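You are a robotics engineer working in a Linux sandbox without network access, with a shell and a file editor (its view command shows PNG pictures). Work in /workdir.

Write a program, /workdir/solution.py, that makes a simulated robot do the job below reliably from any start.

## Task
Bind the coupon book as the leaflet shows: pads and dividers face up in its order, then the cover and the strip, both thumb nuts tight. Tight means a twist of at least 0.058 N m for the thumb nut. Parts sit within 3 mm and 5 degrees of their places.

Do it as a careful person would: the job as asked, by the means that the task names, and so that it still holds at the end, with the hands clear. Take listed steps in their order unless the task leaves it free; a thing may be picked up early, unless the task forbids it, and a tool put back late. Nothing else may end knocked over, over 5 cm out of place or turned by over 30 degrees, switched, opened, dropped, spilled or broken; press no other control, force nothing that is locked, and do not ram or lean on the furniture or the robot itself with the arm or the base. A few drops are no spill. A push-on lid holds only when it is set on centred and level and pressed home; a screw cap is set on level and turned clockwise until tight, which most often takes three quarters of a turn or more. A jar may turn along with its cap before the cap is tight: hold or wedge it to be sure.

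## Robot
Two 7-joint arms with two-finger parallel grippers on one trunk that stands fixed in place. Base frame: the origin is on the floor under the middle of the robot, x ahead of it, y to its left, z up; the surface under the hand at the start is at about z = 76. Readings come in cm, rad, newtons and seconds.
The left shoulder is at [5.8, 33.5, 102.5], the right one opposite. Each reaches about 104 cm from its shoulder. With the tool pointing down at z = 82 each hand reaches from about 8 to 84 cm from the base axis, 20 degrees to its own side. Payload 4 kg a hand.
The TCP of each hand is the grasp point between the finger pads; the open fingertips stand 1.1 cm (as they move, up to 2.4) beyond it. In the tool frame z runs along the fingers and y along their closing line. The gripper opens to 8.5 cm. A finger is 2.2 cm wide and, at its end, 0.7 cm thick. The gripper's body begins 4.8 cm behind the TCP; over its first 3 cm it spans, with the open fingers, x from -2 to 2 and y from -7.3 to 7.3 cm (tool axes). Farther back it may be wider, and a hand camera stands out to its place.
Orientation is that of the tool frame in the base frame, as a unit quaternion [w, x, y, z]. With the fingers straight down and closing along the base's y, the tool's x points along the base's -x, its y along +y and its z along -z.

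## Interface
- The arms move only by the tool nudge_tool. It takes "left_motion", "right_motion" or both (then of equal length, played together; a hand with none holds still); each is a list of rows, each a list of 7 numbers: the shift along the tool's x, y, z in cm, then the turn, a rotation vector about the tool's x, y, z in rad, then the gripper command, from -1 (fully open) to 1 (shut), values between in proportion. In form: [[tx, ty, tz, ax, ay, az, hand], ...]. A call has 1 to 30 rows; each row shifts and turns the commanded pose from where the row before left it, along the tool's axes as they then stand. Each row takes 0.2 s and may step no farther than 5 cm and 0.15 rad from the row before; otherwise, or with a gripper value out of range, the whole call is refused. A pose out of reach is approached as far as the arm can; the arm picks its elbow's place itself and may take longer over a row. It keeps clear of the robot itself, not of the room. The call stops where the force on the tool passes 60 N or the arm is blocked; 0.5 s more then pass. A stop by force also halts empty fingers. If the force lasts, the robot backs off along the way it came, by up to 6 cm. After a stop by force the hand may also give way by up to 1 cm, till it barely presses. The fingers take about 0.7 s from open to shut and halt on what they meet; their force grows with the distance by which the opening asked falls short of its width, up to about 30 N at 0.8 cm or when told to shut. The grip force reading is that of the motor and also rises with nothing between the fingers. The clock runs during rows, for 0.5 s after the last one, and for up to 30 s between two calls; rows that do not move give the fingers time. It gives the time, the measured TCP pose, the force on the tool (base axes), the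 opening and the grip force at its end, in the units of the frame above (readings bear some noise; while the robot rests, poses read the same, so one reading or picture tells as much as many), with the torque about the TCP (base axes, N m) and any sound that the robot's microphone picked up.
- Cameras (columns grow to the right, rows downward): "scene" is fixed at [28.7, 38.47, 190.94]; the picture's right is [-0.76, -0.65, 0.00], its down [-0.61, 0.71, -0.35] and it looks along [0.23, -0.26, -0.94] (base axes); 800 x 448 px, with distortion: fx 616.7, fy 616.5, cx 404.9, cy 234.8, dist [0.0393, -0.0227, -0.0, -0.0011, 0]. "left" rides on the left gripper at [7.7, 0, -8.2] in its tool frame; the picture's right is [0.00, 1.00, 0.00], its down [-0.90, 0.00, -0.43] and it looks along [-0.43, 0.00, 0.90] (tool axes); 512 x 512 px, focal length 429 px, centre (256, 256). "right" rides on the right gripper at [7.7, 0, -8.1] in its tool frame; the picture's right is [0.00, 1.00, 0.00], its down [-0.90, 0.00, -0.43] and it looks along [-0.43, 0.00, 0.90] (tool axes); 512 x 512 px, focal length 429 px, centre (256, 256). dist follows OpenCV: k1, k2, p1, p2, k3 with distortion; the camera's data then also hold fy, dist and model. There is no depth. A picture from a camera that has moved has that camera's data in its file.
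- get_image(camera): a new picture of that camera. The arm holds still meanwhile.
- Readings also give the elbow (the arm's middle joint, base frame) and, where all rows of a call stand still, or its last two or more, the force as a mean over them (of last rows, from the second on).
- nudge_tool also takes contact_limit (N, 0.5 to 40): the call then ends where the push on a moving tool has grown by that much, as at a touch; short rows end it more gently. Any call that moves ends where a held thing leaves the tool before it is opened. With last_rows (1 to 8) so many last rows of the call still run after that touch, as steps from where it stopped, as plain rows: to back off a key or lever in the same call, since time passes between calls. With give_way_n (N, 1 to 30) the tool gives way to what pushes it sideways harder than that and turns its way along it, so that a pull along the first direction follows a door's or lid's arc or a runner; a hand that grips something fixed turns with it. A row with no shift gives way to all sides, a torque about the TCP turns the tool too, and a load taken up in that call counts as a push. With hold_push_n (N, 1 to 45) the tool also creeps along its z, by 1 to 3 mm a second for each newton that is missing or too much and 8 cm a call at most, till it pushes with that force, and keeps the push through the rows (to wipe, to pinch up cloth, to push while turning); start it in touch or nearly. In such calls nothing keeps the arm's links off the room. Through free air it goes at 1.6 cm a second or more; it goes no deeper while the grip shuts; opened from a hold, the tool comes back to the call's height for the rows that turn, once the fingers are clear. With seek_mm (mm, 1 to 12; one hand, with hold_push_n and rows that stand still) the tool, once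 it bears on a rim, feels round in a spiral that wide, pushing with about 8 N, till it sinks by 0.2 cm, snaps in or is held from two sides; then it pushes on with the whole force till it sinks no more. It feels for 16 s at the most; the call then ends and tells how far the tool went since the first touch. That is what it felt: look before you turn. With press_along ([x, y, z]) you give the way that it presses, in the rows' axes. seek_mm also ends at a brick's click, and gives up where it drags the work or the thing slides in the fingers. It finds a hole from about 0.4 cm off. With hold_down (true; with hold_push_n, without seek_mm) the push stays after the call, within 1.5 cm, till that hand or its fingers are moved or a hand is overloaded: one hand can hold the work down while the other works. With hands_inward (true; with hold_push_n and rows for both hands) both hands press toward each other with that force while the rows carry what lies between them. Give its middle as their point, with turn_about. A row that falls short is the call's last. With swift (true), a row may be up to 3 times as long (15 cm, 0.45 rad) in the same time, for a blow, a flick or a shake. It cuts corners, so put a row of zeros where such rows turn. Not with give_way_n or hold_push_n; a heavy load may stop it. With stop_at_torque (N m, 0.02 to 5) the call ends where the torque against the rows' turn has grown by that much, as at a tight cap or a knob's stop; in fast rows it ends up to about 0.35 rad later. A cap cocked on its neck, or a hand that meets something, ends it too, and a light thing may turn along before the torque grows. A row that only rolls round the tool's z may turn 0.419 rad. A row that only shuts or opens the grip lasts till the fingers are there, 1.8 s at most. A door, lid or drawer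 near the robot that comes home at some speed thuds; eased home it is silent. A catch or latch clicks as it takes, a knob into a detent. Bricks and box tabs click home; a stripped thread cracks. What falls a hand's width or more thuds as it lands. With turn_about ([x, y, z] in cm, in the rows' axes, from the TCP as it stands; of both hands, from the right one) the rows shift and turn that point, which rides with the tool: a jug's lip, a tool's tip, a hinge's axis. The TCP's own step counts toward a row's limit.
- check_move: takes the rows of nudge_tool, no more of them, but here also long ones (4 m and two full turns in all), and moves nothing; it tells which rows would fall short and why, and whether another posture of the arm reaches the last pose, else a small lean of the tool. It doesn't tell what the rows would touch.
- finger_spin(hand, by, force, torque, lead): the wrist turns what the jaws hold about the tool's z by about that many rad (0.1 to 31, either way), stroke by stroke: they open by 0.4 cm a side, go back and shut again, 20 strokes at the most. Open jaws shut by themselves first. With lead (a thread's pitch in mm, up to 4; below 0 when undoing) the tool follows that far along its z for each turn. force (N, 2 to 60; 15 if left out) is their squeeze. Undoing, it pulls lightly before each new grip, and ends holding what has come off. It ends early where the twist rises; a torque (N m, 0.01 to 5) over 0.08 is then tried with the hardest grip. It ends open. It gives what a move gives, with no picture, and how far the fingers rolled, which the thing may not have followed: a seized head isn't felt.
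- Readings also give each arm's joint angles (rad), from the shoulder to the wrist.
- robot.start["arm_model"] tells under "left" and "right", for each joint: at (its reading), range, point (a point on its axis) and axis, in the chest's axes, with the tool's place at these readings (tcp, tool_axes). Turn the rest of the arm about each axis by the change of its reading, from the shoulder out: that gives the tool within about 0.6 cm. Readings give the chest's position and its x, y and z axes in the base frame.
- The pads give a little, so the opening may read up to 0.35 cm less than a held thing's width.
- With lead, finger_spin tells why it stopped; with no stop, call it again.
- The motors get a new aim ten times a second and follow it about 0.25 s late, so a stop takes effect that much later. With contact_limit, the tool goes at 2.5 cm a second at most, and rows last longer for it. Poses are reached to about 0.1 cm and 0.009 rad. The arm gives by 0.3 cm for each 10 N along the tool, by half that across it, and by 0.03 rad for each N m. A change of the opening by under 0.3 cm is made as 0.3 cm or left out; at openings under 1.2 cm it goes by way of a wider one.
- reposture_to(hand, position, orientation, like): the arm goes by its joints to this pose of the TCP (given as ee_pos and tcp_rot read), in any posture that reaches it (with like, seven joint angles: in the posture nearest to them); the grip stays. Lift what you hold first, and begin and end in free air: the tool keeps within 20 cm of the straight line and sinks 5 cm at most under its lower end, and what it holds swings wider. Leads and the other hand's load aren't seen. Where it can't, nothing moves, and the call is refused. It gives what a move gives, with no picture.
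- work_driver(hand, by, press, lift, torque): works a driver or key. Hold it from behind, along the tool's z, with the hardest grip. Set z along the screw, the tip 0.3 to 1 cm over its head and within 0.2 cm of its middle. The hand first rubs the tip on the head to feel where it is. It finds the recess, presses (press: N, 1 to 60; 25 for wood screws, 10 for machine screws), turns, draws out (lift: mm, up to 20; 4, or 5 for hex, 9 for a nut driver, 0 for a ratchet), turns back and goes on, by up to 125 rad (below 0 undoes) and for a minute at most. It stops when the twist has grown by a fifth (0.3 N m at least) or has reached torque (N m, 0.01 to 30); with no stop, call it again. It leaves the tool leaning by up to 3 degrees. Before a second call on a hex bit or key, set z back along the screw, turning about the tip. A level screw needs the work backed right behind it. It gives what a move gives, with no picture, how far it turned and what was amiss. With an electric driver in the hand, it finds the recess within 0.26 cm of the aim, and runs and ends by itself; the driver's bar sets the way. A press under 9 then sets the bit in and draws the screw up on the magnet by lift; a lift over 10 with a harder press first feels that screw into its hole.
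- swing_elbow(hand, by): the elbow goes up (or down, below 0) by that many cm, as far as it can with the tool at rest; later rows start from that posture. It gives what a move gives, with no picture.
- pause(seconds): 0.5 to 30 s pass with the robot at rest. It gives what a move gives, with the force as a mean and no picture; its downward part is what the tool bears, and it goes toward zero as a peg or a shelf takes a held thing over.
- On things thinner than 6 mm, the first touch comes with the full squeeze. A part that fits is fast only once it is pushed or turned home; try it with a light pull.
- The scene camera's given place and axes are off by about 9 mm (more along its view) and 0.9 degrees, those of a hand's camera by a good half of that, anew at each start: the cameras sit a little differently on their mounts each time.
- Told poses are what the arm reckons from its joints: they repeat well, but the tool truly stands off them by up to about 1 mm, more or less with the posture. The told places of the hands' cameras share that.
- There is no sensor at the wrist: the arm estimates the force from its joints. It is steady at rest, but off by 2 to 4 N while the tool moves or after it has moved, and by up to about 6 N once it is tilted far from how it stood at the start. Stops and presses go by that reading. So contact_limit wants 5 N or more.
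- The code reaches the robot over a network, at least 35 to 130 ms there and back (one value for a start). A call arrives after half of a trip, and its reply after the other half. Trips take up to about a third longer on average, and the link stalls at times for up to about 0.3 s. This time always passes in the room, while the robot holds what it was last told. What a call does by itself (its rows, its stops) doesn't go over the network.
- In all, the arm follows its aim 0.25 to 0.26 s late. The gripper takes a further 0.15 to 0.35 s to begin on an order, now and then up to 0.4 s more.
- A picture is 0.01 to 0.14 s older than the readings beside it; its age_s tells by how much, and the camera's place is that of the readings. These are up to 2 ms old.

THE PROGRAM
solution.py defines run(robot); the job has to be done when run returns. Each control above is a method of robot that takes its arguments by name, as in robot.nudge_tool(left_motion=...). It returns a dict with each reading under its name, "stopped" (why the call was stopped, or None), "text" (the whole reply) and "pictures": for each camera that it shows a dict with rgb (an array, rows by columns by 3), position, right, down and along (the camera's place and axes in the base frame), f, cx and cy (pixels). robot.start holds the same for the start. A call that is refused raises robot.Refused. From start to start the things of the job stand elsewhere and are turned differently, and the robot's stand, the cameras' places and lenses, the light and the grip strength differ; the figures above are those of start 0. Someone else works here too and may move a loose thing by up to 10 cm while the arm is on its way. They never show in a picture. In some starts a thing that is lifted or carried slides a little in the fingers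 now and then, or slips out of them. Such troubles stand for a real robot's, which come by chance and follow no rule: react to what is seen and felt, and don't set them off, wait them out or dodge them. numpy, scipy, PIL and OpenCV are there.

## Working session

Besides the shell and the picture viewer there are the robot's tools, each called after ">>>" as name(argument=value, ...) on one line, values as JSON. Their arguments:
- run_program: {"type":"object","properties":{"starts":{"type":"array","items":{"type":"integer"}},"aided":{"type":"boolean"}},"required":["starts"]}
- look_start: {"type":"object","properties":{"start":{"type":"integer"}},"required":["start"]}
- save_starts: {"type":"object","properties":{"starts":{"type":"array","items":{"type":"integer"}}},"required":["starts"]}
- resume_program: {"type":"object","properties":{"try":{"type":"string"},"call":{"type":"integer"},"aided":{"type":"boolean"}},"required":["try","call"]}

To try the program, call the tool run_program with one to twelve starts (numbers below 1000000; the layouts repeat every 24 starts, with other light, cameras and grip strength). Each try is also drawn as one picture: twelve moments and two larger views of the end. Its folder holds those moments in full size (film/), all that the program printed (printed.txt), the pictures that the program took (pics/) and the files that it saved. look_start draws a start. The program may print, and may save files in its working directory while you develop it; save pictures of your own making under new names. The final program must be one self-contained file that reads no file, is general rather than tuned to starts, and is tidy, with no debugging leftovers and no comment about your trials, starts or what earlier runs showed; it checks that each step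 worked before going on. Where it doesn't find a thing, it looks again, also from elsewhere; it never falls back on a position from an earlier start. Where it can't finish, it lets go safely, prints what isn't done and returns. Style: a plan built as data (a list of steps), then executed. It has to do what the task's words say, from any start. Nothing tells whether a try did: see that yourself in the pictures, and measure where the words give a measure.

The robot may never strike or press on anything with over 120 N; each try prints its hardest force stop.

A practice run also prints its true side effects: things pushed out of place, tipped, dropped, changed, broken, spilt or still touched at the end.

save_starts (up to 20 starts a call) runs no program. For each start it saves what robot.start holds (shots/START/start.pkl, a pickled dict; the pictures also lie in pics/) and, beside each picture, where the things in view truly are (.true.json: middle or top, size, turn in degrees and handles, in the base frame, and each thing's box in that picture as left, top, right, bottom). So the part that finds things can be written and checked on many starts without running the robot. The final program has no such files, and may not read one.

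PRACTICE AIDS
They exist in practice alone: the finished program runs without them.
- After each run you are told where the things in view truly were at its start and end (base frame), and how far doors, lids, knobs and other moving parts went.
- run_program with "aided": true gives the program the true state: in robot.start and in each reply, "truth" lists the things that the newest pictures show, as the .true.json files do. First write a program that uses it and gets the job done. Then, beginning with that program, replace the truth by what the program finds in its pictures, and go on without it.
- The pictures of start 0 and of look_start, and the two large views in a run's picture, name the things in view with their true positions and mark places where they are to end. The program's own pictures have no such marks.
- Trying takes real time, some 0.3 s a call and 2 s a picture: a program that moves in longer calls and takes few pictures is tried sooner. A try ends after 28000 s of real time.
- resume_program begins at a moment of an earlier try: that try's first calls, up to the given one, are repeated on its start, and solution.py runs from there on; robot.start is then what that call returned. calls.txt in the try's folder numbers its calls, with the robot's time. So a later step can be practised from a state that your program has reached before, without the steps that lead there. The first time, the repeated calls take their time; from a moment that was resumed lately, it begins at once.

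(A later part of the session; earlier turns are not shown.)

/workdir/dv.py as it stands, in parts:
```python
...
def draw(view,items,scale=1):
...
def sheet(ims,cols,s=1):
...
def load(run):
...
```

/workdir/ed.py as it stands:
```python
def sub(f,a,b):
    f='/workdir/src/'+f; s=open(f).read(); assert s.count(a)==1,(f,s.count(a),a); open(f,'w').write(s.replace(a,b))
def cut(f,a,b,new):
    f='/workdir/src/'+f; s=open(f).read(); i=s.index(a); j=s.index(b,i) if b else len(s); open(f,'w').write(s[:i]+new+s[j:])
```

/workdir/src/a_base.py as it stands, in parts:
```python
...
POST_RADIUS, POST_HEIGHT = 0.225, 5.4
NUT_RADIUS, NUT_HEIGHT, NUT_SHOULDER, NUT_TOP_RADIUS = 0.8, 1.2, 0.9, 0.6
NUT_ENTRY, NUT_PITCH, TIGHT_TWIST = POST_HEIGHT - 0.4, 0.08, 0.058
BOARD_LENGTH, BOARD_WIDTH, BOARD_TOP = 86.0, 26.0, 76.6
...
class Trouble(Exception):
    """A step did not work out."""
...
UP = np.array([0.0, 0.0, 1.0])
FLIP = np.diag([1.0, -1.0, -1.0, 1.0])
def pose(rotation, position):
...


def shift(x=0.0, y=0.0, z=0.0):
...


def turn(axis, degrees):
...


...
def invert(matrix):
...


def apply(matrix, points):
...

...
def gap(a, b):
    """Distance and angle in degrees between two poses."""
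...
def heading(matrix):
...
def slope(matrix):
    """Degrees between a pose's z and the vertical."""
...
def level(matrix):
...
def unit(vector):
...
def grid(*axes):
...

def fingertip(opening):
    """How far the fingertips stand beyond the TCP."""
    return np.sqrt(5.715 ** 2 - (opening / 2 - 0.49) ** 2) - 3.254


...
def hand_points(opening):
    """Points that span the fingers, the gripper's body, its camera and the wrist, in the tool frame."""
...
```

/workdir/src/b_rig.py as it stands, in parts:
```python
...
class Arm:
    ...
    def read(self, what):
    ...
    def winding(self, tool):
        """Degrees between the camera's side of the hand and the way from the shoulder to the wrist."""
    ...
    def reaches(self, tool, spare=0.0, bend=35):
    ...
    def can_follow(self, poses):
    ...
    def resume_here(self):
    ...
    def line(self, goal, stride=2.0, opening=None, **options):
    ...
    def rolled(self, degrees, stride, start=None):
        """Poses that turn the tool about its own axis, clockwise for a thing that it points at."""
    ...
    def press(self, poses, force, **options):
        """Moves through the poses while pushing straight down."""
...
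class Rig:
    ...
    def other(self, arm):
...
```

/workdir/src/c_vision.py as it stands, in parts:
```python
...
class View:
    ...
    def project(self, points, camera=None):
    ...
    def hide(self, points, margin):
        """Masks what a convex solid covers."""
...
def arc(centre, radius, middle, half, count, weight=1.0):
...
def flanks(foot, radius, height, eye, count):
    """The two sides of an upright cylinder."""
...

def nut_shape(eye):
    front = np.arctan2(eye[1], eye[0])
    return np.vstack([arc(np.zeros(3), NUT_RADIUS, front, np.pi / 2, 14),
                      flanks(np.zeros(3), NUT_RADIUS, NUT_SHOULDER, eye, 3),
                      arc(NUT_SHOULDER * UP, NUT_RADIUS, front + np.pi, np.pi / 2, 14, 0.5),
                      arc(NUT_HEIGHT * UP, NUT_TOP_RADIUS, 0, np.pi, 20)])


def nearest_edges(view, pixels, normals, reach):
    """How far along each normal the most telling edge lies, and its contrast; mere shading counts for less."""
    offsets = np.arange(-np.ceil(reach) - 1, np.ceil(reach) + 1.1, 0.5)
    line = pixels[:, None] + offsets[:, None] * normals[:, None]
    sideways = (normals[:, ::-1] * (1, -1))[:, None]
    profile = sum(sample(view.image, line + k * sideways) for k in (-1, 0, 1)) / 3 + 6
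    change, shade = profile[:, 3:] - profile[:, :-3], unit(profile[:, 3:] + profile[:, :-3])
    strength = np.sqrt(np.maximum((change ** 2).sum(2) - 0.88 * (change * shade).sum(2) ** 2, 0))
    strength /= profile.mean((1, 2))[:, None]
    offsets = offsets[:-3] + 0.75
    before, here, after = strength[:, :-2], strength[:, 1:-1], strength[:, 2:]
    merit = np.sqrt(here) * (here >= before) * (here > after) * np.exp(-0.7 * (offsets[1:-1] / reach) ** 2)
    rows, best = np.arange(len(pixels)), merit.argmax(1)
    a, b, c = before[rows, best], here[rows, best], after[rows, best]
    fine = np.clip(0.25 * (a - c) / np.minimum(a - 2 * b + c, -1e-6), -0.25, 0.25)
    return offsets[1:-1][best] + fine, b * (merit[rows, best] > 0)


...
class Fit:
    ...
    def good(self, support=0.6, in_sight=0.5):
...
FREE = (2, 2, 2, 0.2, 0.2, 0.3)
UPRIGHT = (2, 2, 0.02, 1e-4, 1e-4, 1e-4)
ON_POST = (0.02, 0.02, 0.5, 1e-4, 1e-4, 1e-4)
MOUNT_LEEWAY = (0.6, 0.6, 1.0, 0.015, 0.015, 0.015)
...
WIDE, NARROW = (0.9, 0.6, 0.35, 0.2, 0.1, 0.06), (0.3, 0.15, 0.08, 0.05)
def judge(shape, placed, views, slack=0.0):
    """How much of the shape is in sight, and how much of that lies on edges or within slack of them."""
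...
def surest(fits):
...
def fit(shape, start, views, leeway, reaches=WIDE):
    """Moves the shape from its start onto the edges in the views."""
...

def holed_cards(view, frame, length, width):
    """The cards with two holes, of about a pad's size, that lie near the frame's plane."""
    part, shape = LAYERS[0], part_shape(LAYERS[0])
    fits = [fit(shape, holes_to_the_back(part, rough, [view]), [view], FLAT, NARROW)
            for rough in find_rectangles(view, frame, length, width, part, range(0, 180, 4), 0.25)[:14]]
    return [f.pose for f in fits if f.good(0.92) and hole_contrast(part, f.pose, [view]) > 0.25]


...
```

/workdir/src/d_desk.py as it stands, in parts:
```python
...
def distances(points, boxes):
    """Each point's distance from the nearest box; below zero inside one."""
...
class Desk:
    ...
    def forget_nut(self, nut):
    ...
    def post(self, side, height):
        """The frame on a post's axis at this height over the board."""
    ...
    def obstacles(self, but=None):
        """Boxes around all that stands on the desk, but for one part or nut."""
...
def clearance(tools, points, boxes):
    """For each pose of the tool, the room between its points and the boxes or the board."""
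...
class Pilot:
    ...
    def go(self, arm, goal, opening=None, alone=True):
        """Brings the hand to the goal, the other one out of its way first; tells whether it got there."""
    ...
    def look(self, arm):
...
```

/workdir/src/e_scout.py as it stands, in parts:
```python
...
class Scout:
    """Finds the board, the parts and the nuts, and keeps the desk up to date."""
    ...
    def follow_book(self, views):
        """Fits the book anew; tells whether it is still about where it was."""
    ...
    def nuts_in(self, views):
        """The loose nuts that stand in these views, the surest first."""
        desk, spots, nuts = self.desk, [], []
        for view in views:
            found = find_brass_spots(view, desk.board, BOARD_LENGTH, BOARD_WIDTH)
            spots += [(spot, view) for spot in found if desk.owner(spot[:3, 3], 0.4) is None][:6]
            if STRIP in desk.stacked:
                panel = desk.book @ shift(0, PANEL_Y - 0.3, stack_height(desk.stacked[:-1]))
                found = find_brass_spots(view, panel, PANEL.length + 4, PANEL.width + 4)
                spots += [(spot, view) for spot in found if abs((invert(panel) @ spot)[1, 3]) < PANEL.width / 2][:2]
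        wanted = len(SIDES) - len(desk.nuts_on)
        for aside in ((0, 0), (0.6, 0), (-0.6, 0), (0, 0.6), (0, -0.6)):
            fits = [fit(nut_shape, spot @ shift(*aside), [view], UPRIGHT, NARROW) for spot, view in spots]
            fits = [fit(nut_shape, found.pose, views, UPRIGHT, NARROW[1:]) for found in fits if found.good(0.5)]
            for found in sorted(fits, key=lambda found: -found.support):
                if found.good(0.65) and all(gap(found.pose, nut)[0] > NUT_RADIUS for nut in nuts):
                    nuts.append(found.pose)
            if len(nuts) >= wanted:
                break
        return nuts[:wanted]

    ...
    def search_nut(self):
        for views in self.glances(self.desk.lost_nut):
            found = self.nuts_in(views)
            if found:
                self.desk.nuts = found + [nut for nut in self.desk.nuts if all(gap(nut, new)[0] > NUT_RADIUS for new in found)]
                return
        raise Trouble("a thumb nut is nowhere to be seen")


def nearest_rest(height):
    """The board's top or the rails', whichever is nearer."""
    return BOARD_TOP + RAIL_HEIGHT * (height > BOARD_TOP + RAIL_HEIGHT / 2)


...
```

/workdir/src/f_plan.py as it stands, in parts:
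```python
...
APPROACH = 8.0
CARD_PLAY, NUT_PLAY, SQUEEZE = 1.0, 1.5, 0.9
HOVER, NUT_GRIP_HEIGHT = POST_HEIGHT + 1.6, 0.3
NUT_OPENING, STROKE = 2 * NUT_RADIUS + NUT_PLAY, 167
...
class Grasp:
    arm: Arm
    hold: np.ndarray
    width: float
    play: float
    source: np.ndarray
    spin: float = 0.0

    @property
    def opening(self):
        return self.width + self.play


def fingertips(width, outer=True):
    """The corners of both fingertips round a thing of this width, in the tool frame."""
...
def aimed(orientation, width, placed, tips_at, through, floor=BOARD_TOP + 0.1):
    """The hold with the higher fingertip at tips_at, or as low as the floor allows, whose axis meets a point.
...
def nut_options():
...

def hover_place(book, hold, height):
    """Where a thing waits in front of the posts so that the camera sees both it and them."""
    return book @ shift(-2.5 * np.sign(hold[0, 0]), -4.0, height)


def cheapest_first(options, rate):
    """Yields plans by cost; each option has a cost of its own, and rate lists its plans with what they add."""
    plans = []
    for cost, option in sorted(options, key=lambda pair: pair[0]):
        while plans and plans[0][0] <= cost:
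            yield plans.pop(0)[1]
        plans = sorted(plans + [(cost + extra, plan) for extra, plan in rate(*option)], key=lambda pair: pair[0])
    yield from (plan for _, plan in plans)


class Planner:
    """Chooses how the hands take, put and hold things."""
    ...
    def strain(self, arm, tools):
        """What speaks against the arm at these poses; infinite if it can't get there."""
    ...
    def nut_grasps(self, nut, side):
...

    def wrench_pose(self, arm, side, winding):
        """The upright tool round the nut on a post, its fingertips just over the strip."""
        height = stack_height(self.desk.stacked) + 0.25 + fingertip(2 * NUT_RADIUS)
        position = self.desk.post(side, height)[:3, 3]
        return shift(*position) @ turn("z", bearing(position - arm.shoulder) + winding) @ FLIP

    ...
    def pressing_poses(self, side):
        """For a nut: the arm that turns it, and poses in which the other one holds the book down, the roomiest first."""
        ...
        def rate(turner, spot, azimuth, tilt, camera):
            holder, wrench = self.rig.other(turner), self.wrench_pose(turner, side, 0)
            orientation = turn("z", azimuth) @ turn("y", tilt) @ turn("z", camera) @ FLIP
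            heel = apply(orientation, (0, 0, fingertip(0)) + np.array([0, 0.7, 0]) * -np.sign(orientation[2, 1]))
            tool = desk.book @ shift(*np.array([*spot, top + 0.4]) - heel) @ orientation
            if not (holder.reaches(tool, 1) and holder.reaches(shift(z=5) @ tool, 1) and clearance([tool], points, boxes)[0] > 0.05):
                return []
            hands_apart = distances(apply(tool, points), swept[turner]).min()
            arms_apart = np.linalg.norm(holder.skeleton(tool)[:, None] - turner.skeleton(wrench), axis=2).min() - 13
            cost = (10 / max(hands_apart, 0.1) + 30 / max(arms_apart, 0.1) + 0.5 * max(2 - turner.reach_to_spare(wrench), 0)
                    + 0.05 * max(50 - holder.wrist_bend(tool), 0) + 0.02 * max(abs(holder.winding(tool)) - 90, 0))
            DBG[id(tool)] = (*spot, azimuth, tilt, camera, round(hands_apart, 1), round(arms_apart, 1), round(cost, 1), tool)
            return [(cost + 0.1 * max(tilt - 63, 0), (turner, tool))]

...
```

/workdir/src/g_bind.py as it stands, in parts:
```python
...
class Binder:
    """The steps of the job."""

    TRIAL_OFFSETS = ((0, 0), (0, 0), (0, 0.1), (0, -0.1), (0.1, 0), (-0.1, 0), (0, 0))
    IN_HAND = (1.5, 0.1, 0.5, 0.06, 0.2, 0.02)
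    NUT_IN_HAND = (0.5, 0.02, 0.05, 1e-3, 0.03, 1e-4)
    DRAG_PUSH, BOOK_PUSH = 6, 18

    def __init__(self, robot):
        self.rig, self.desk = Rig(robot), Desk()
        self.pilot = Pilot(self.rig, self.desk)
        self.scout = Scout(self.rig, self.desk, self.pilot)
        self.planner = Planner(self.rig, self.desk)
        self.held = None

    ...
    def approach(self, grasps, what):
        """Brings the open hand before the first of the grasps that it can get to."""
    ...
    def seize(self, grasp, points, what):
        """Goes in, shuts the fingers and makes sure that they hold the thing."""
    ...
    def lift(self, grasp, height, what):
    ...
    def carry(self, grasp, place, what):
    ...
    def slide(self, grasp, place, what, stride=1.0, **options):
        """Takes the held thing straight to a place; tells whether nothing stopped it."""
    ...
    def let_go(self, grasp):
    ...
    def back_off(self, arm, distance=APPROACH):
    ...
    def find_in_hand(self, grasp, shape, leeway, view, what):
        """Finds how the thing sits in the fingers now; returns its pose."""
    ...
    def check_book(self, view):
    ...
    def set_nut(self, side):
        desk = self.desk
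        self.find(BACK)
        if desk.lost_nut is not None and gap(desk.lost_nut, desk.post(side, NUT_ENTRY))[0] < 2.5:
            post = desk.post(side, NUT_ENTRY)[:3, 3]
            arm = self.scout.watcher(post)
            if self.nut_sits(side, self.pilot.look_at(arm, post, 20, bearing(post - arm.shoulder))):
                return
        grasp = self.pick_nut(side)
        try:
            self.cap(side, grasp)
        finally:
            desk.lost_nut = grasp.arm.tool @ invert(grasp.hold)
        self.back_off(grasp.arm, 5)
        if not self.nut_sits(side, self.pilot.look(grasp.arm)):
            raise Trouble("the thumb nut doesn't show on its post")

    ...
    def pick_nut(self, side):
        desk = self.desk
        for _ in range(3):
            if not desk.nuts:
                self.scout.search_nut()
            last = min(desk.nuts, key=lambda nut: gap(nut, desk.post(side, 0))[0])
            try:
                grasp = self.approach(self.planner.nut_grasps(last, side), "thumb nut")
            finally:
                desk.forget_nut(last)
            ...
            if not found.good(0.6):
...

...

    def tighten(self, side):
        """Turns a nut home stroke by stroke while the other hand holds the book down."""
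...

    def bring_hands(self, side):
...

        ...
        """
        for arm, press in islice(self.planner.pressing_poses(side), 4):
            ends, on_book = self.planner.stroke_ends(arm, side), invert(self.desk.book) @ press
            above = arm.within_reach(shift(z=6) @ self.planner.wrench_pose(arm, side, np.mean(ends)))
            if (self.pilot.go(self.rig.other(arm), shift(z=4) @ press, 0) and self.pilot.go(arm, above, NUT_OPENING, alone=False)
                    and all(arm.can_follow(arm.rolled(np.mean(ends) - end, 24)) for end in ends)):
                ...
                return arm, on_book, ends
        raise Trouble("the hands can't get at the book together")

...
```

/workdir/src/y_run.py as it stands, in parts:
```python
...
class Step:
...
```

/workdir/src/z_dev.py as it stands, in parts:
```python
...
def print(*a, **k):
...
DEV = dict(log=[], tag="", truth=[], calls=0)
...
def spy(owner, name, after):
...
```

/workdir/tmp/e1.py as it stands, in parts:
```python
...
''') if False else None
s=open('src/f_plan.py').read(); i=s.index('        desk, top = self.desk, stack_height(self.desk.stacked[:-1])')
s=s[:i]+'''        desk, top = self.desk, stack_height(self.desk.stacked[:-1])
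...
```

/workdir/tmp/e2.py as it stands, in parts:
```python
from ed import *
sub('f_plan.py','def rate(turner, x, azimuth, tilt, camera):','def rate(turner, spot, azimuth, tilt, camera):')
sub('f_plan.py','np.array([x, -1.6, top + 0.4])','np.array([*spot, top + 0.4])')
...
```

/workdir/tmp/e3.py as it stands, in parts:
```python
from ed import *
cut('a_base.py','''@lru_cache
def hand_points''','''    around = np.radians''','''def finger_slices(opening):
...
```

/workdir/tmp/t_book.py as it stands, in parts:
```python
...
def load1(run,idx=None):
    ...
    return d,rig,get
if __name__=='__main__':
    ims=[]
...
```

```bash
cd /workdir && cat > tmp/e4.py <<'E'
from ed import *
s=open('src/f_plan.py').read()
s=''.join(l for l in s.splitlines(True) if 'DBG' not in l); open('src/f_plan.py','w').write(s)
sub('f_plan.py','''- 90, 0))
            return [(cost + 0.1 * max(tilt - 63, 0), (turner, tool))]''','''- 90, 0))
            return [(cost + 0.1 * max(tilt - 63, 0), (turner, tool))] if hands_apart > 0.4 else []''')
sub('a_base.py','NUT_RADIUS, NUT_HEIGHT, NUT_SHOULDER, NUT_TOP_RADIUS = 0.8, 1.2, 0.9, 0.6','NUT_RADIUS, NUT_HEIGHT, NUT_SHOULDER, NUT_TOP_RADIUS, NUT_BORE = 0.8, 1.2, 0.9, 0.6, 0.3')
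sub('a_base.py','''def fingertip(opening):''','''NUT_POINTS = grid((-NUT_RADIUS, NUT_RADIUS), (-NUT_RADIUS, NUT_RADIUS), (0, NUT_HEIGHT))
# A nut that stands, lies on its side or is upside down, in a level frame under its middle.
NUT_RESTS = (np.eye(4), shift(-NUT_HEIGHT / 2, 0, NUT_RADIUS) @ turn("y", 90), shift(z=NUT_HEIGHT) @ turn("y", 180))


def quarter_turns(nut):
    """How many quarter turns a nut is from standing."""
    return round(slope(nut) / 90)


def footing(nut):
    return level(nut @ invert(NUT_RESTS[quarter_turns(nut)]))


def fingertip(opening):''')
cut('c_vision.py','def nut_shape(eye):','def nearest_edges','''def nut_shape(eye):
    """The nut's rims as far as a face beside them looks at the eye, its flanks and, from below, its bore."""
    def facing(rims, outward, upward):
        normals = outward * unit(rims[:, :3] * (1, 1, 0)) + upward * UP
        return ((eye - rims[:, :3]) * normals).sum(1) > 0

    front, bevel = np.arctan2(eye[1], eye[0]), (NUT_HEIGHT - NUT_SHOULDER, NUT_RADIUS - NUT_TOP_RADIUS)
    foot = arc(np.zeros(3), NUT_RADIUS, front, np.pi, 28)
    shoulder = arc(NUT_SHOULDER * UP, NUT_RADIUS, front, np.pi, 28, 0.5)
    top = arc(NUT_HEIGHT * UP, NUT_TOP_RADIUS, front, np.pi, 20)
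    edges = [foot[facing(foot, 0, -1) | facing(foot, 1, 0)], shoulder[facing(shoulder, 1, 0) != facing(shoulder, *bevel)],
             top[facing(top, *bevel) | facing(top, 0, 1)], flanks(np.zeros(3), NUT_RADIUS, NUT_SHOULDER, eye, 3)]
    return np.vstack(edges + [arc(np.zeros(3), NUT_BORE, front, np.pi, 12)] * bool(eye[2] < 0))


''')
sub('c_vision.py','''UPRIGHT = (2, 2, 0.02, 1e-4, 1e-4, 1e-4)''','''UPRIGHT = (2, 2, 0.02, 1e-4, 1e-4, 1e-4)
LYING = (0.02, 2, 2, 0.5, 1e-4, 1e-4)''')
sub('c_vision.py','''def holed_cards(''','''def nut_fits(ground, views):
    """Fits of a nut near this level frame: standing, upside down and lying every way round."""
    starts = [ground @ NUT_RESTS[0], ground @ NUT_RESTS[2]] + [ground @ turn("z", yaw) @ NUT_RESTS[1] for yaw in range(0, 360, 30)]
    return [fit_nut(start, views, NARROW) for start in starts]


def fit_nut(start, views, reaches):
    return fit(nut_shape, start, views, LYING if quarter_turns(start) == 1 else UPRIGHT, reaches)


def holed_cards(''')
sub('e_scout.py','''            fits = [fit(nut_shape, spot @ shift(*aside), [view], UPRIGHT, NARROW) for spot, view in spots]
            fits = [fit(nut_shape, found.pose, views, UPRIGHT, NARROW[1:]) for found in fits if found.good(0.5)]
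''','''            fits = [found for spot, view in spots for found in nut_fits(spot @ shift(*aside), [view])]
            fits = [fit_nut(found.pose, views, NARROW[1:]) for found in fits if found.good(0.5)]
''')
sub('e_scout.py','''all(gap(found.pose, nut)[0] > NUT_RADIUS for nut in nuts):''','''all(apart(found.pose, nut) for nut in nuts):''')
sub('e_scout.py','''all(gap(nut, new)[0] > NUT_RADIUS for new in found)]''','''all(apart(nut, new) for new in found)]''')
sub('e_scout.py','''"""The loose nuts that stand in these views''','''"""The loose nuts in these views''')
sub('e_scout.py','''def nearest_rest(height):''','''def apart(nut, other):
    return gap(footing(nut), footing(other))[0] > 1.4 * NUT_RADIUS


def nearest_rest(height):''')
sub('f_plan.py','''    spin: float = 0.0
''','''    spin: float = 0.0
    berth: np.ndarray = None
''')
sub('f_plan.py','''def hover_place(book''','''def slanted(nut, orientation):
    """A slanted tool whose fingertips just cover the middle of a nut's knurl, a corner of them nearly at the ground."""
    edge = apply(nut, (0, 0, NUT_SHOULDER / 2)) + 0.1 * orientation[:3, 2]
    rise = orientation[2, 0]
    aside = (footing(nut)[2, 3] + 0.1 + 1.1 * abs(rise) - edge[2]) / rise
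    return pose(orientation[:3, :3], edge) @ shift(aside, 0, -fingertip(2 * NUT_RADIUS))


def hover_place(book''')
sub('f_plan.py','''    def wrench_pose(self''','''    def nut_moves(self, nut):
        """Grasps that put a fallen nut down on the bare board, if they can a quarter turn nearer to standing."""
        desk, turns, boxes = self.desk, quarter_turns(nut), self.desk.obstacles(but=nut)
        grounds = [desk.board @ shift(x, y) @ turn("z", yaw) for x, y, yaw in product((0, -7, 7), (-4, -7), range(0, 360, 30))]
        grounds = [ground for ground in grounds if distances(ground[None, :3, 3], boxes)[0] > 4]

        def rate(turned, yaw, tilt, other):
            ground, width = footing(nut) @ turn("z", yaw), NUT_HEIGHT if turns == 1 and yaw % 180 else 2 * NUT_RADIUS
            if turned:
                source = ground @ NUT_RESTS[turns]
                pick = slanted(source, ground @ turn("y", tilt) @ turn("z", other) @ FLIP)
            else:
                source = footing(nut) @ NUT_RESTS[turns]
                pick = ground @ aimed(FLIP @ turn("y", tilt), width, ground, NUT_GRIP_HEIGHT, (other, 0, 0.7))[0]
            hold, crowding, plans = invert(source) @ pick, self.crowding(pick, width, NUT_PLAY, boxes), []
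            for arm, ground in product(self.rig.arms, grounds) if crowding < np.inf else ():
                berth = ground @ NUT_RESTS[turns - turned]
                berth = shift(z=max(BOARD_TOP + 0.1 - apply(berth @ hold, fingertips(width))[:, 2].min(), 0)) @ berth
                tools = [tool @ shift(z=-back) for tool in (pick, berth @ hold) for back in (0, APPROACH)]
                again = [ground @ turn("y", 60) @ turn("z", 180) @ FLIP @ shift(z=-back) for back in (2, APPROACH + 2)]
                swing = abs(arm.winding(berth @ hold) - arm.winding(pick)) / 100
                cost = crowding + swing + self.strain(arm, tools + again * (turns > turned))
                plans.append((cost, Grasp(arm, hold, width, NUT_PLAY, source, berth=berth)))
            plans = sorted((plan for plan in plans if plan[0] < np.inf), key=lambda pair: pair[0])
            return islice((plan for plan in plans if self.crowding(plan[1].berth @ hold, width, NUT_PLAY, boxes) < 1), 1)

        yaws = range(0, 360, 15) if turns == 2 else (0,)
        options = [(0.05 * (60 - tilt), (1, yaw, tilt, camera)) for yaw, tilt, camera in product(yaws, (60, 45, 30), (180, 0))]
        options += [(6 + cost, (0, *option)) for cost, option in nut_options() if turns == 2 or option[0] % 90 == 0]
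        return cheapest_first(options, rate)

    def wrench_pose(self''')
sub('g_bind.py','DRAG_PUSH, BOOK_PUSH = 6, 18','DRAG_PUSH, NUT_PUSH, BOOK_PUSH = 6, 8, 18')
cut('g_bind.py','''        grasp = self.pick_nut(side)
        try:''','''        self.back_off(grasp.arm, 5)''','''        if desk.lost_nut is not None:
            self.scout.search_nut()
        for _ in range(5):
            grasp = self.pick_nut(side)
            try:
                if grasp.berth is None:
                    self.cap(side, grasp)
                    break
                self.put_nut_down(grasp)
            finally:
                desk.lost_nut = grasp.arm.tool @ invert(grasp.hold)
        else:
            raise Trouble("the thumb nut can't be stood up")
''')
cut('g_bind.py','''            last = min(desk.nuts''','''    def tighten(self''','''            last = min(desk.nuts, key=lambda nut: gap(nut, desk.post(side, 0))[0] + 100 * quarter_turns(nut))
            grasps = self.planner.nut_moves(last) if quarter_turns(last) else self.planner.nut_grasps(last, side)
            try:
                grasp = self.approach(grasps, "thumb nut")
            finally:
                desk.forget_nut(last)
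            found = surest(nut_fits(footing(last), [self.pilot.look(grasp.arm)]))
            distance, angle = gap(found.pose, last)
            if not found.good(0.6):
                self.scout.search_nut()
            elif distance > 0.35 or angle > 10:
                desk.nuts.append(found.pose)
            else:
                grasp.source = found.pose @ invert(last) @ grasp.source
                self.seize(grasp, NUT_POINTS, "thumb nut")
                return grasp
        raise Trouble("the thumb nut won't stay put")

    def put_nut_down(self, grasp):
        what = "thumb nut"
        self.lift(grasp, 2.5, what)
        self.carry(grasp, shift(z=2.5) @ grasp.berth, what)
        self.slide(grasp, shift(z=0.6) @ grasp.berth, what)
        self.slide(grasp, grasp.berth, what, 0.2, contact_limit=8)
        self.let_go(grasp)
        self.back_off(grasp.arm, 5)
        ground = footing(grasp.berth)
        self.desk.nuts.append(shift(z=BOARD_TOP - ground[2, 3]) @ grasp.berth)

    def sight_nut(self, grasp):
        """A view past the held nut, which is masked in it."""
        view = self.pilot.look(grasp.arm)
        view.hide(apply(self.find_in_hand(grasp, nut_shape, self.NUT_IN_HAND, view, "thumb nut"), NUT_POINTS), 2)
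        return view

    def cap(self, side, grasp):
        """Sets the held nut over the tip of its post and lets go."""
        desk, arm, what = self.desk, grasp.arm, "thumb nut"
        self.lift(grasp, max(BOARD_TOP + HOVER - grasp.source[2, 3], 1), what)
        for aside in self.TRIAL_OFFSETS:
            self.carry(grasp, desk.post(side, HOVER) @ shift(0, -2.5) @ turn("z", grasp.spin), what)
            self.check_book(self.sight_nut(grasp))
            tip = desk.post(side, POST_HEIGHT) @ shift(*aside) @ turn("z", grasp.spin)
            arm.resume_here()
            self.slide(grasp, shift(z=1.2) @ tip, what, 1.5)
            self.slide(grasp, shift(z=0.3) @ tip, what, 0.4)
            if not self.slide(grasp, shift(z=NUT_ENTRY - POST_HEIGHT - 0.25) @ tip, what, 0.1, contact_limit=6):
                arm.press([arm.aim] * 4, self.NUT_PUSH)
            if (arm.tool @ invert(grasp.hold))[2, 3] < BOARD_TOP + (NUT_ENTRY + POST_HEIGHT) / 2 or self.has_caught(grasp):
                return self.let_go(grasp)
        raise Trouble("the thumb nut won't go on its post")

    def has_caught(self, grasp):
        """Lifts the held nut a little; if the book comes with it, the thread has caught and both go down again."""
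        arm, down = grasp.arm, grasp.arm.tool
        self.lift(grasp, HOVER - POST_HEIGHT, "thumb nut")
        view = self.pilot.look(arm)
        view.hide(apply(view.tool, arm.load), 4)
        if self.scout.follow_book([view]):
            return False
        arm.line(down, 0.3, contact_limit=8)
        return True

''')
cut('g_bind.py','''            if (self.pilot.go(self.rig.other(arm), shift(z=4)''','''        raise Trouble("the hands can't''','''            try:
                there = self.pilot.go(self.rig.other(arm), shift(z=4) @ press, 0) and self.pilot.go(arm, above, NUT_OPENING, alone=False)
            except Trouble as trouble:
                print(trouble)
                continue
            if there and all(arm.can_follow(arm.rolled(np.mean(ends) - end, 24)) for end in ends):
                self.check_book(self.pilot.look(arm))
                return arm, on_book, ends
''')
sub('g_bind.py','islice(self.planner.pressing_poses(side), 4)','islice(self.planner.pressing_poses(side), 5)')
sub('f_plan.py','''        plans = sorted(plans + [(cost + extra, plan) for extra, plan in rate(*option)]''','''        plans = sorted(plans + [(cost + extra, plan) for extra, plan in rate(*option)]''')
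E
PYTHONPATH=. python tmp/e4.py && cat > tmp/t_nut.py <<'E'
__name__='x'
exec(open('/workdir/tmp/t_book.py').read())
def tn(v): return [(t['centre'],t['tilt']) for t in v.truth if 'nut' in t['name']]
def show(fits):
    out=[]
    for q in range(3):
        f=surest([f for f in fits if quarter_turns(f.pose)==q]); out.append('%.2f'%f.support)
    return out
for run,ix in (('028_start17',(62,63,64,69,76)),('028_start19',(59,60,63,64)),('028_start23',(72,73)),('028_start21',(65,68,69,70))):
    d,rig,get=load1(run)
    for i in ix:
        v,desk,S=get(i)
        for c,tilt in tn(v):
            g=shift(c[0]+.1,c[1]-.1,c[2]-0.6)
            if judge(nut_shape,g,[v]).in_sight>.5: t0=time.time(); print(run,i,v.tag.split(':')[1],c,tilt,show(nut_fits(g,[v])),'%.2fs'%(time.time()-t0))
d,rig,get=load1('028_start17'); v,desk,S=get(69)
for a in rig.arms: a.calibrated=True
P=Planner(rig,desk)
for nut in [shift(40.3,39.5,76.6)@NUT_RESTS[2]]+[shift(36,35,76.6)@turn('z',y)@NUT_RESTS[1] for y in range(0,360,45)]+[shift(41,35,76.6)@turn('z',y)@NUT_RESTS[1] for y in range(0,360,45)]:
    t0=time.time(); g=next(P.nut_moves(nut),None)
    if g is None: print('none',footing(nut)[:3,3],heading(footing(nut))); continue
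    print(g.arm.name,footing(nut)[:2,3],'%.0f'%heading(footing(nut)),quarter_turns(g.source),'->',quarter_turns(g.berth),g.width,'pick',(g.source@g.hold)[:3,2],'put',(g.berth@g.hold)[:3,2],footing(g.berth)[:3,3],'%.1fs'%(time.time()-t0))
d,rig,get=load1('028_start19'); v,desk,S=get(64)
for a in rig.arms: a.calibrated=True
P=Planner(rig,desk); n=shift(70.6,8.0,80.75); desk.nuts=[n]; g=next(P.nut_grasps(n,1),None); print(g and (g.arm.name,g.source@g.hold))
E
python tmp/t_nut.py
```

```text
028_start17 62 pick_nut [37.4, 38.1, 77.2] 0 ['0.99', '0.66', '0.66'] 0.10s
028_start17 63 glances [40.3, 39.5, 77.2] 180 ['0.59', '0.71', '0.89'] 0.13s
028_start17 64 glances [40.3, 39.5, 77.2] 180 ['0.45', '0.62', '0.79'] 0.18s
028_start17 69 pick_nut [40.3, 39.5, 77.2] 180 ['0.39', '0.50', '0.52'] 0.12s
028_start17 76 pick_nut [40.3, 39.5, 77.2] 180 ['0.44', '0.65', '0.50'] 0.15s
028_start19 59 pick_nut [60.2, 6.4, 77.2] 0 ['0.80', '0.69', '0.76'] 0.11s
028_start19 60 pick_nut [52.5, 12.4, 77.2] 0 ['0.84', '0.68', '0.72'] 0.11s
028_start19 63 glances [70.6, 8.0, 81.4] 0 ['0.53', '0.80', '0.42'] 0.11s
028_start19 63 glances [71.9, 6.0, 82.2] 0 ['0.77', '0.79', '0.40'] 0.14s
028_start19 64 glances [70.6, 8.0, 81.4] 0 ['0.46', '0.81', '0.58'] 0.20s
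028_start19 64 glances [71.9, 6.0, 82.2] 0 ['0.44', '0.70', '0.45'] 0.12s
028_start23 72 pick_nut [57.0, 14.4, 77.2] 0 ['0.93', '0.62', '0.38'] 0.16s
028_start23 73 pick_nut [53.5, 7.5, 77.2] 0 ['0.95', '0.82', '0.74'] 0.11s
028_start23 73 pick_nut [51.5, 0.6, 77.2] 0 ['0.98', '0.61', '0.29'] 0.11s
028_start21 65 pick_nut [51.1, 9.3, 77.2] 0 ['0.87', '0.59', '0.65'] 0.13s
028_start21 68 glances [71.7, 6.2, 82.2] 0 ['0.85', '0.66', '0.74'] 0.14s
028_start21 68 glances [60.7, 20.9, 77.2] 0 ['0.96', '0.76', '0.64'] 0.10s
028_start21 69 glances [71.7, 6.2, 82.2] 0 ['0.93', '0.72', '0.74'] 0.13s
028_start21 69 glances [60.7, 20.9, 77.2] 0 ['0.98', '0.89', '0.76'] 0.13s
028_start21 70 pick_nut [60.7, 20.9, 77.2] 0 ['0.89', '0.53', '0.76'] 0.12s
left [40.3 39.5] 0 2 -> 2 1.6 pick [ 0.  0. -1.] put [-0. -0. -1.] [35.52 43.   76.58] 1.7s
left [36. 35.] 0 1 -> 0 1.6 pick [-0.5   0.   -0.87] put [ 0.43  0.75 -0.5 ] [35.52 36.   77.14] 0.1s
left [36. 35.] 45 1 -> 0 1.6 pick [-0.35 -0.35 -0.87] put [ 0.43  0.75 -0.5 ] [35.52 36.   77.14] 0.1s
left [36. 35.] 90 1 -> 0 1.6 pick [-0.   -0.71 -0.71] put [ 0.35  0.61 -0.71] [35.51 29.   77.25] 0.3s
left [36. 35.] 135 1 -> 1 1.2 pick [ 0.  0. -1.] put [-0. -0. -1.] [35.52 36.   76.58] 0.7s
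right [36. 35.] 180 1 -> 0 1.6 pick [ 0.87 -0.   -0.5 ] put [-0.43  0.25 -0.87] [32.51 29.   77.06] 0.2s
right [36. 35.] -135 1 -> 0 1.6 pick [ 0.61  0.61 -0.5 ] put [-0.43  0.25 -0.87] [32.51 29.   77.06] 0.1s
right [36. 35.] -90 1 -> 0 1.6 pick [ 0.    0.87 -0.5 ] put [ 0.5  -0.   -0.87] [32.52 36.   77.06] 0.2s
right [36. 35.] -45 1 -> 0 1.6 pick [-0.35  0.35 -0.87] put [ 0.87 -0.   -0.5 ] [32.51 29.   77.14] 0.1s
none [41.  35.  76.6] 0.0
none [41.  35.  76.6] 45.0
right [41. 35.] 90 1 -> 1 1.2 pick [ 0.5  -0.   -0.87] put [ 0.    0.5  -0.87] [35.52 36.   76.58] 0.3s
none [41.  35.  76.6] 135.0
right [41. 35.] 180 1 -> 1 1.6 pick [ 0.5  -0.   -0.87] put [ 0.5  -0.   -0.87] [35.51 29.   76.58] 0.3s
none [41.  35.  76.6] -135.0
right [41. 35.] -90 1 -> 1 1.2 pick [ 0.5  -0.   -0.87] put [ 0.5  -0.   -0.87] [35.51 29.   76.58] 0.2s
none [41.  35.  76.6] -45.000000000000014
('left', array([[ 0.74, -0.64,  0.2 , 70.13],
       [-0.62, -0.77, -0.17,  8.39],
       [ 0.26,  0.  , -0.97, 83.63],
       [ 0.  ,  0.  ,  0.  ,  1.  ]]))
```

```bash
cd /workdir && python - <<'E'
import pickle
log=pickle.load(open('runs/028_start17/log.pkl','rb'))['log']
print([t for t in log[69]['truth'] if 'nut' in t['name']])
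E
cat > tmp/t_n2.py <<'E'
__name__='x'
exec(open('/workdir/tmp/t_book.py').read())
ims=[]
for run,ix in (('028_start17',(62,63,69)),('028_start19',(59,63,64)),('028_start21',(65,69))):
    d,rig,get=load1(run)
    for i in ix:
        v,desk,S=get(i); c=[t['centre'] for t in v.truth if 'nut' in t['name']]; c=c[-1] if run[-2:]=='21' and i==69 else c[0]
        g=shift(c[0],c[1],c[2]-0.6); F=nut_fits(g,[v]); p=v.project(np.array(c)).astype(int)
        row=[]
        for q in range(3):
            f=surest([f for f in F if quarter_turns(f.pose)==q]); im=draw(v,[(nut_shape,f.pose,(255,0,0))],3); im=cv2.copyMakeBorder(im,100,100,100,100,0)[3*p[1]:3*p[1]+200,3*p[0]:3*p[0]+200].copy(); cv2.putText(im,'%d %.2f'%(q,f.support),(3,14),0,.5,(0,255,0)); row.append(im)
        ims.append(np.vstack(row))
sheet(ims,8)
E
python tmp/t_n2.py
```

```text
[{'name': 'thumb nut', 'centre': [40.3, 39.5, 77.2], 'size': [1.6, 1.6, 1.2], 'yaw': 113.0, 'tilt': 180, 'foot_top_z': [76.6, 77.8]}, {'name': 'thumb nut', 'centre': [28.6, 5.7, 77.2], 'size': [1.6, 1.6, 1.2], 'yaw': -148.0, 'tilt': 0, 'foot_top_z': [76.6, 77.8]}]
```

View /workdir/tmp/a.png

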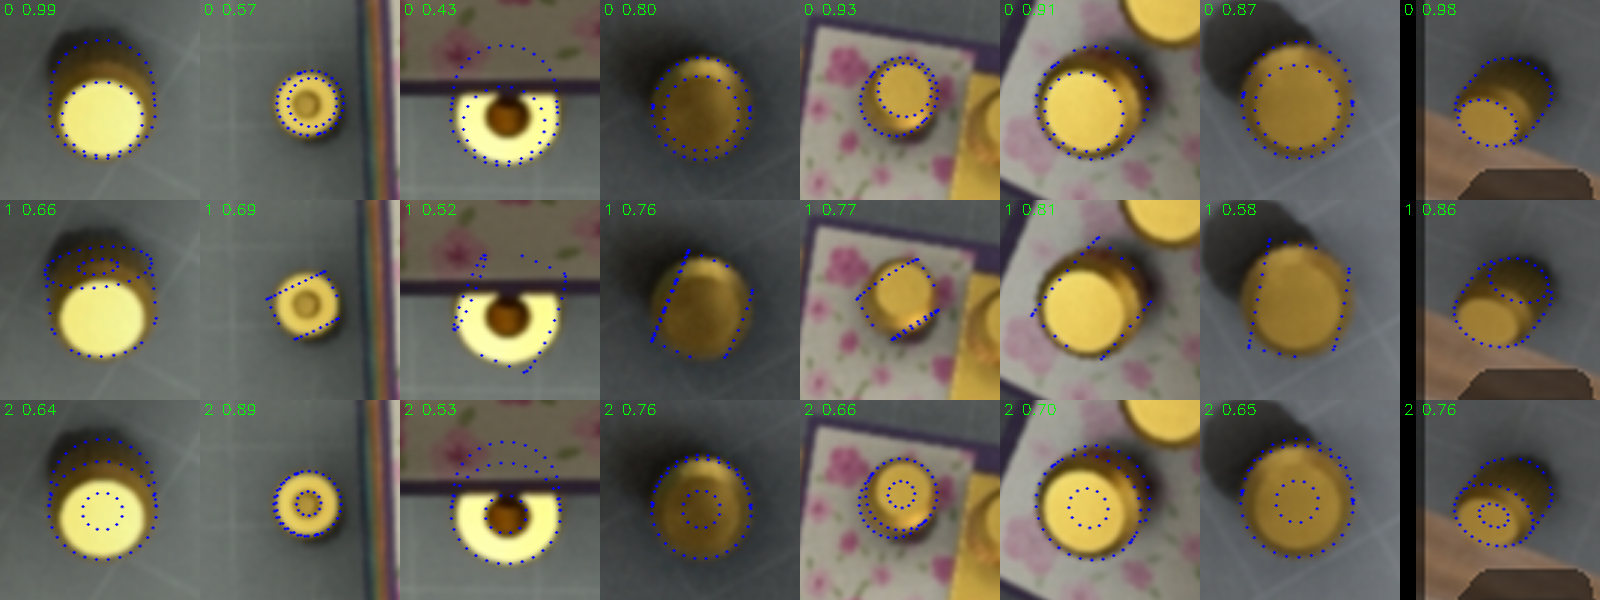

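```bash
cd /workdir && cat > tmp/e5.py <<'E'
from ed import *
sub('c_vision.py','''flanks(np.zeros(3), NUT_RADIUS, NUT_SHOULDER, eye, 3)]''','''flanks(np.zeros(3), NUT_RADIUS, NUT_SHOULDER, eye, round(7 * np.hypot(*unit(eye)[:2])) + 1)]''')
E
PYTHONPATH=. python tmp/e5.py; cat > tmp/x_nut.py <<'E'

rng = np.random.default_rng(int(time.time() * 1000) % 100000)
_nut_fits = nut_fits
def nut_fits(ground, views):
    fits = _nut_fits(ground, views)
    near = [t for t in DEV["truth"] if "nut" in t["name"] and np.linalg.norm(ground[:2, 3] - t["centre"][:2]) < 1.5]
    if not near: return fits
    q = round(near[0]["tilt"] / 90)
    who = traceback.extract_stack()[-2].name
    if who == "pick_nut": print("   classes", q, near[0]["centre"], near[0]["tilt"], ["%.2f" % surest(f for f in fits if quarter_turns(f.pose) == k).support for k in range(3)])
    fits = [f for f in fits if quarter_turns(f.pose) == q]
    if q == 1 and who == "pick_nut":
        same = [f for f in fits if gap(f.pose, ground @ NUT_RESTS[1])[1] < 90]
        print("   direction same %.2f other %.2f" % (surest(same).support, surest(f for f in fits if not any(f is g for g in same)).support), "heading %.0f" % heading(footing(surest(same).pose)))
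        fits = same
    return fits
def topple(self, side, grasp):
    self.lift(grasp, 4, "nut")
    for _ in range(40):
        ground = self.desk.board @ shift(rng.uniform(-9, 9), rng.uniform(-7, -1.5)) @ turn("z", rng.uniform(0, 360))
        tool = ground @ shift(z=1.6) @ turn("y", 66) @ turn("z", 180) @ FLIP @ shift(z=-2.3)
        if grasp.arm.reaches(tool, 2) and clearance([tool], hand_points(3.1), self.desk.obstacles())[0] > 0.3 and self.pilot.go(grasp.arm, tool): break
    self.let_go(grasp); DEV["wrong"] = rng.random() < 0.5
    raise Trouble("toppled")
Binder.cap = topple
_search_nut = Scout.search_nut
def search_nut(self):
    _search_nut(self)
    if DEV.pop("wrong", False):
        self.desk.nuts = [footing(n) @ turn("z", 180) @ NUT_RESTS[1] if quarter_turns(n) == 1 else n for n in self.desk.nuts]; print("   WRONG WAY")
    print("   found", [(footing(n)[:3, 3], quarter_turns(n), round(heading(footing(n)))) for n in self.desk.nuts], [(t["centre"], t["tilt"]) for t in DEV["truth"] if "nut" in t["name"]])
Scout.search_nut = search_nut
def _pnd(r, self, g):
    self.pilot.look(g.arm); print("   put down", quarter_turns(g.source), "->", quarter_turns(g.berth), footing(g.berth)[:3, 3], round(heading(footing(g.berth))), "tool", (g.source @ g.hold)[2, 2].round(2), [(t["centre"], t["tilt"]) for t in DEV["truth"] if "nut" in t["name"]])
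spy(Binder, "put_nut_down", _pnd)
PLAN = PLAN[:2] + [Step("nut games", "set_nut", (1,), 40)]
DEV["limit"] = 1700
_say = say
def say(*a):
    if "toppled" not in str(a[0]) and "out of real" not in str(a): _say(*a)
E
./mk.sh tmp/x_nut.py && python - <<'E'
exec(open('/workdir/tmp/t_book.py').read().replace("__name__=='__main__'","False"))
d,rig,get=load1('028_start21'); V=[get(i) for i in range(5)]; views=[v[0] for v in V]; desk=get(20)[1]
sc=Scout(rig,desk,None); t0=time.time(); print([(footing(n)[:3,3],quarter_turns(n)) for n in sc.nuts_in(views)],time.time()-t0)
E
```

```text
2243 solution.py
[(array([51.16,  9.28, 76.67]), 0), (array([60.73, 20.85, 76.7 ]), 1)] 7.06718897819519
```

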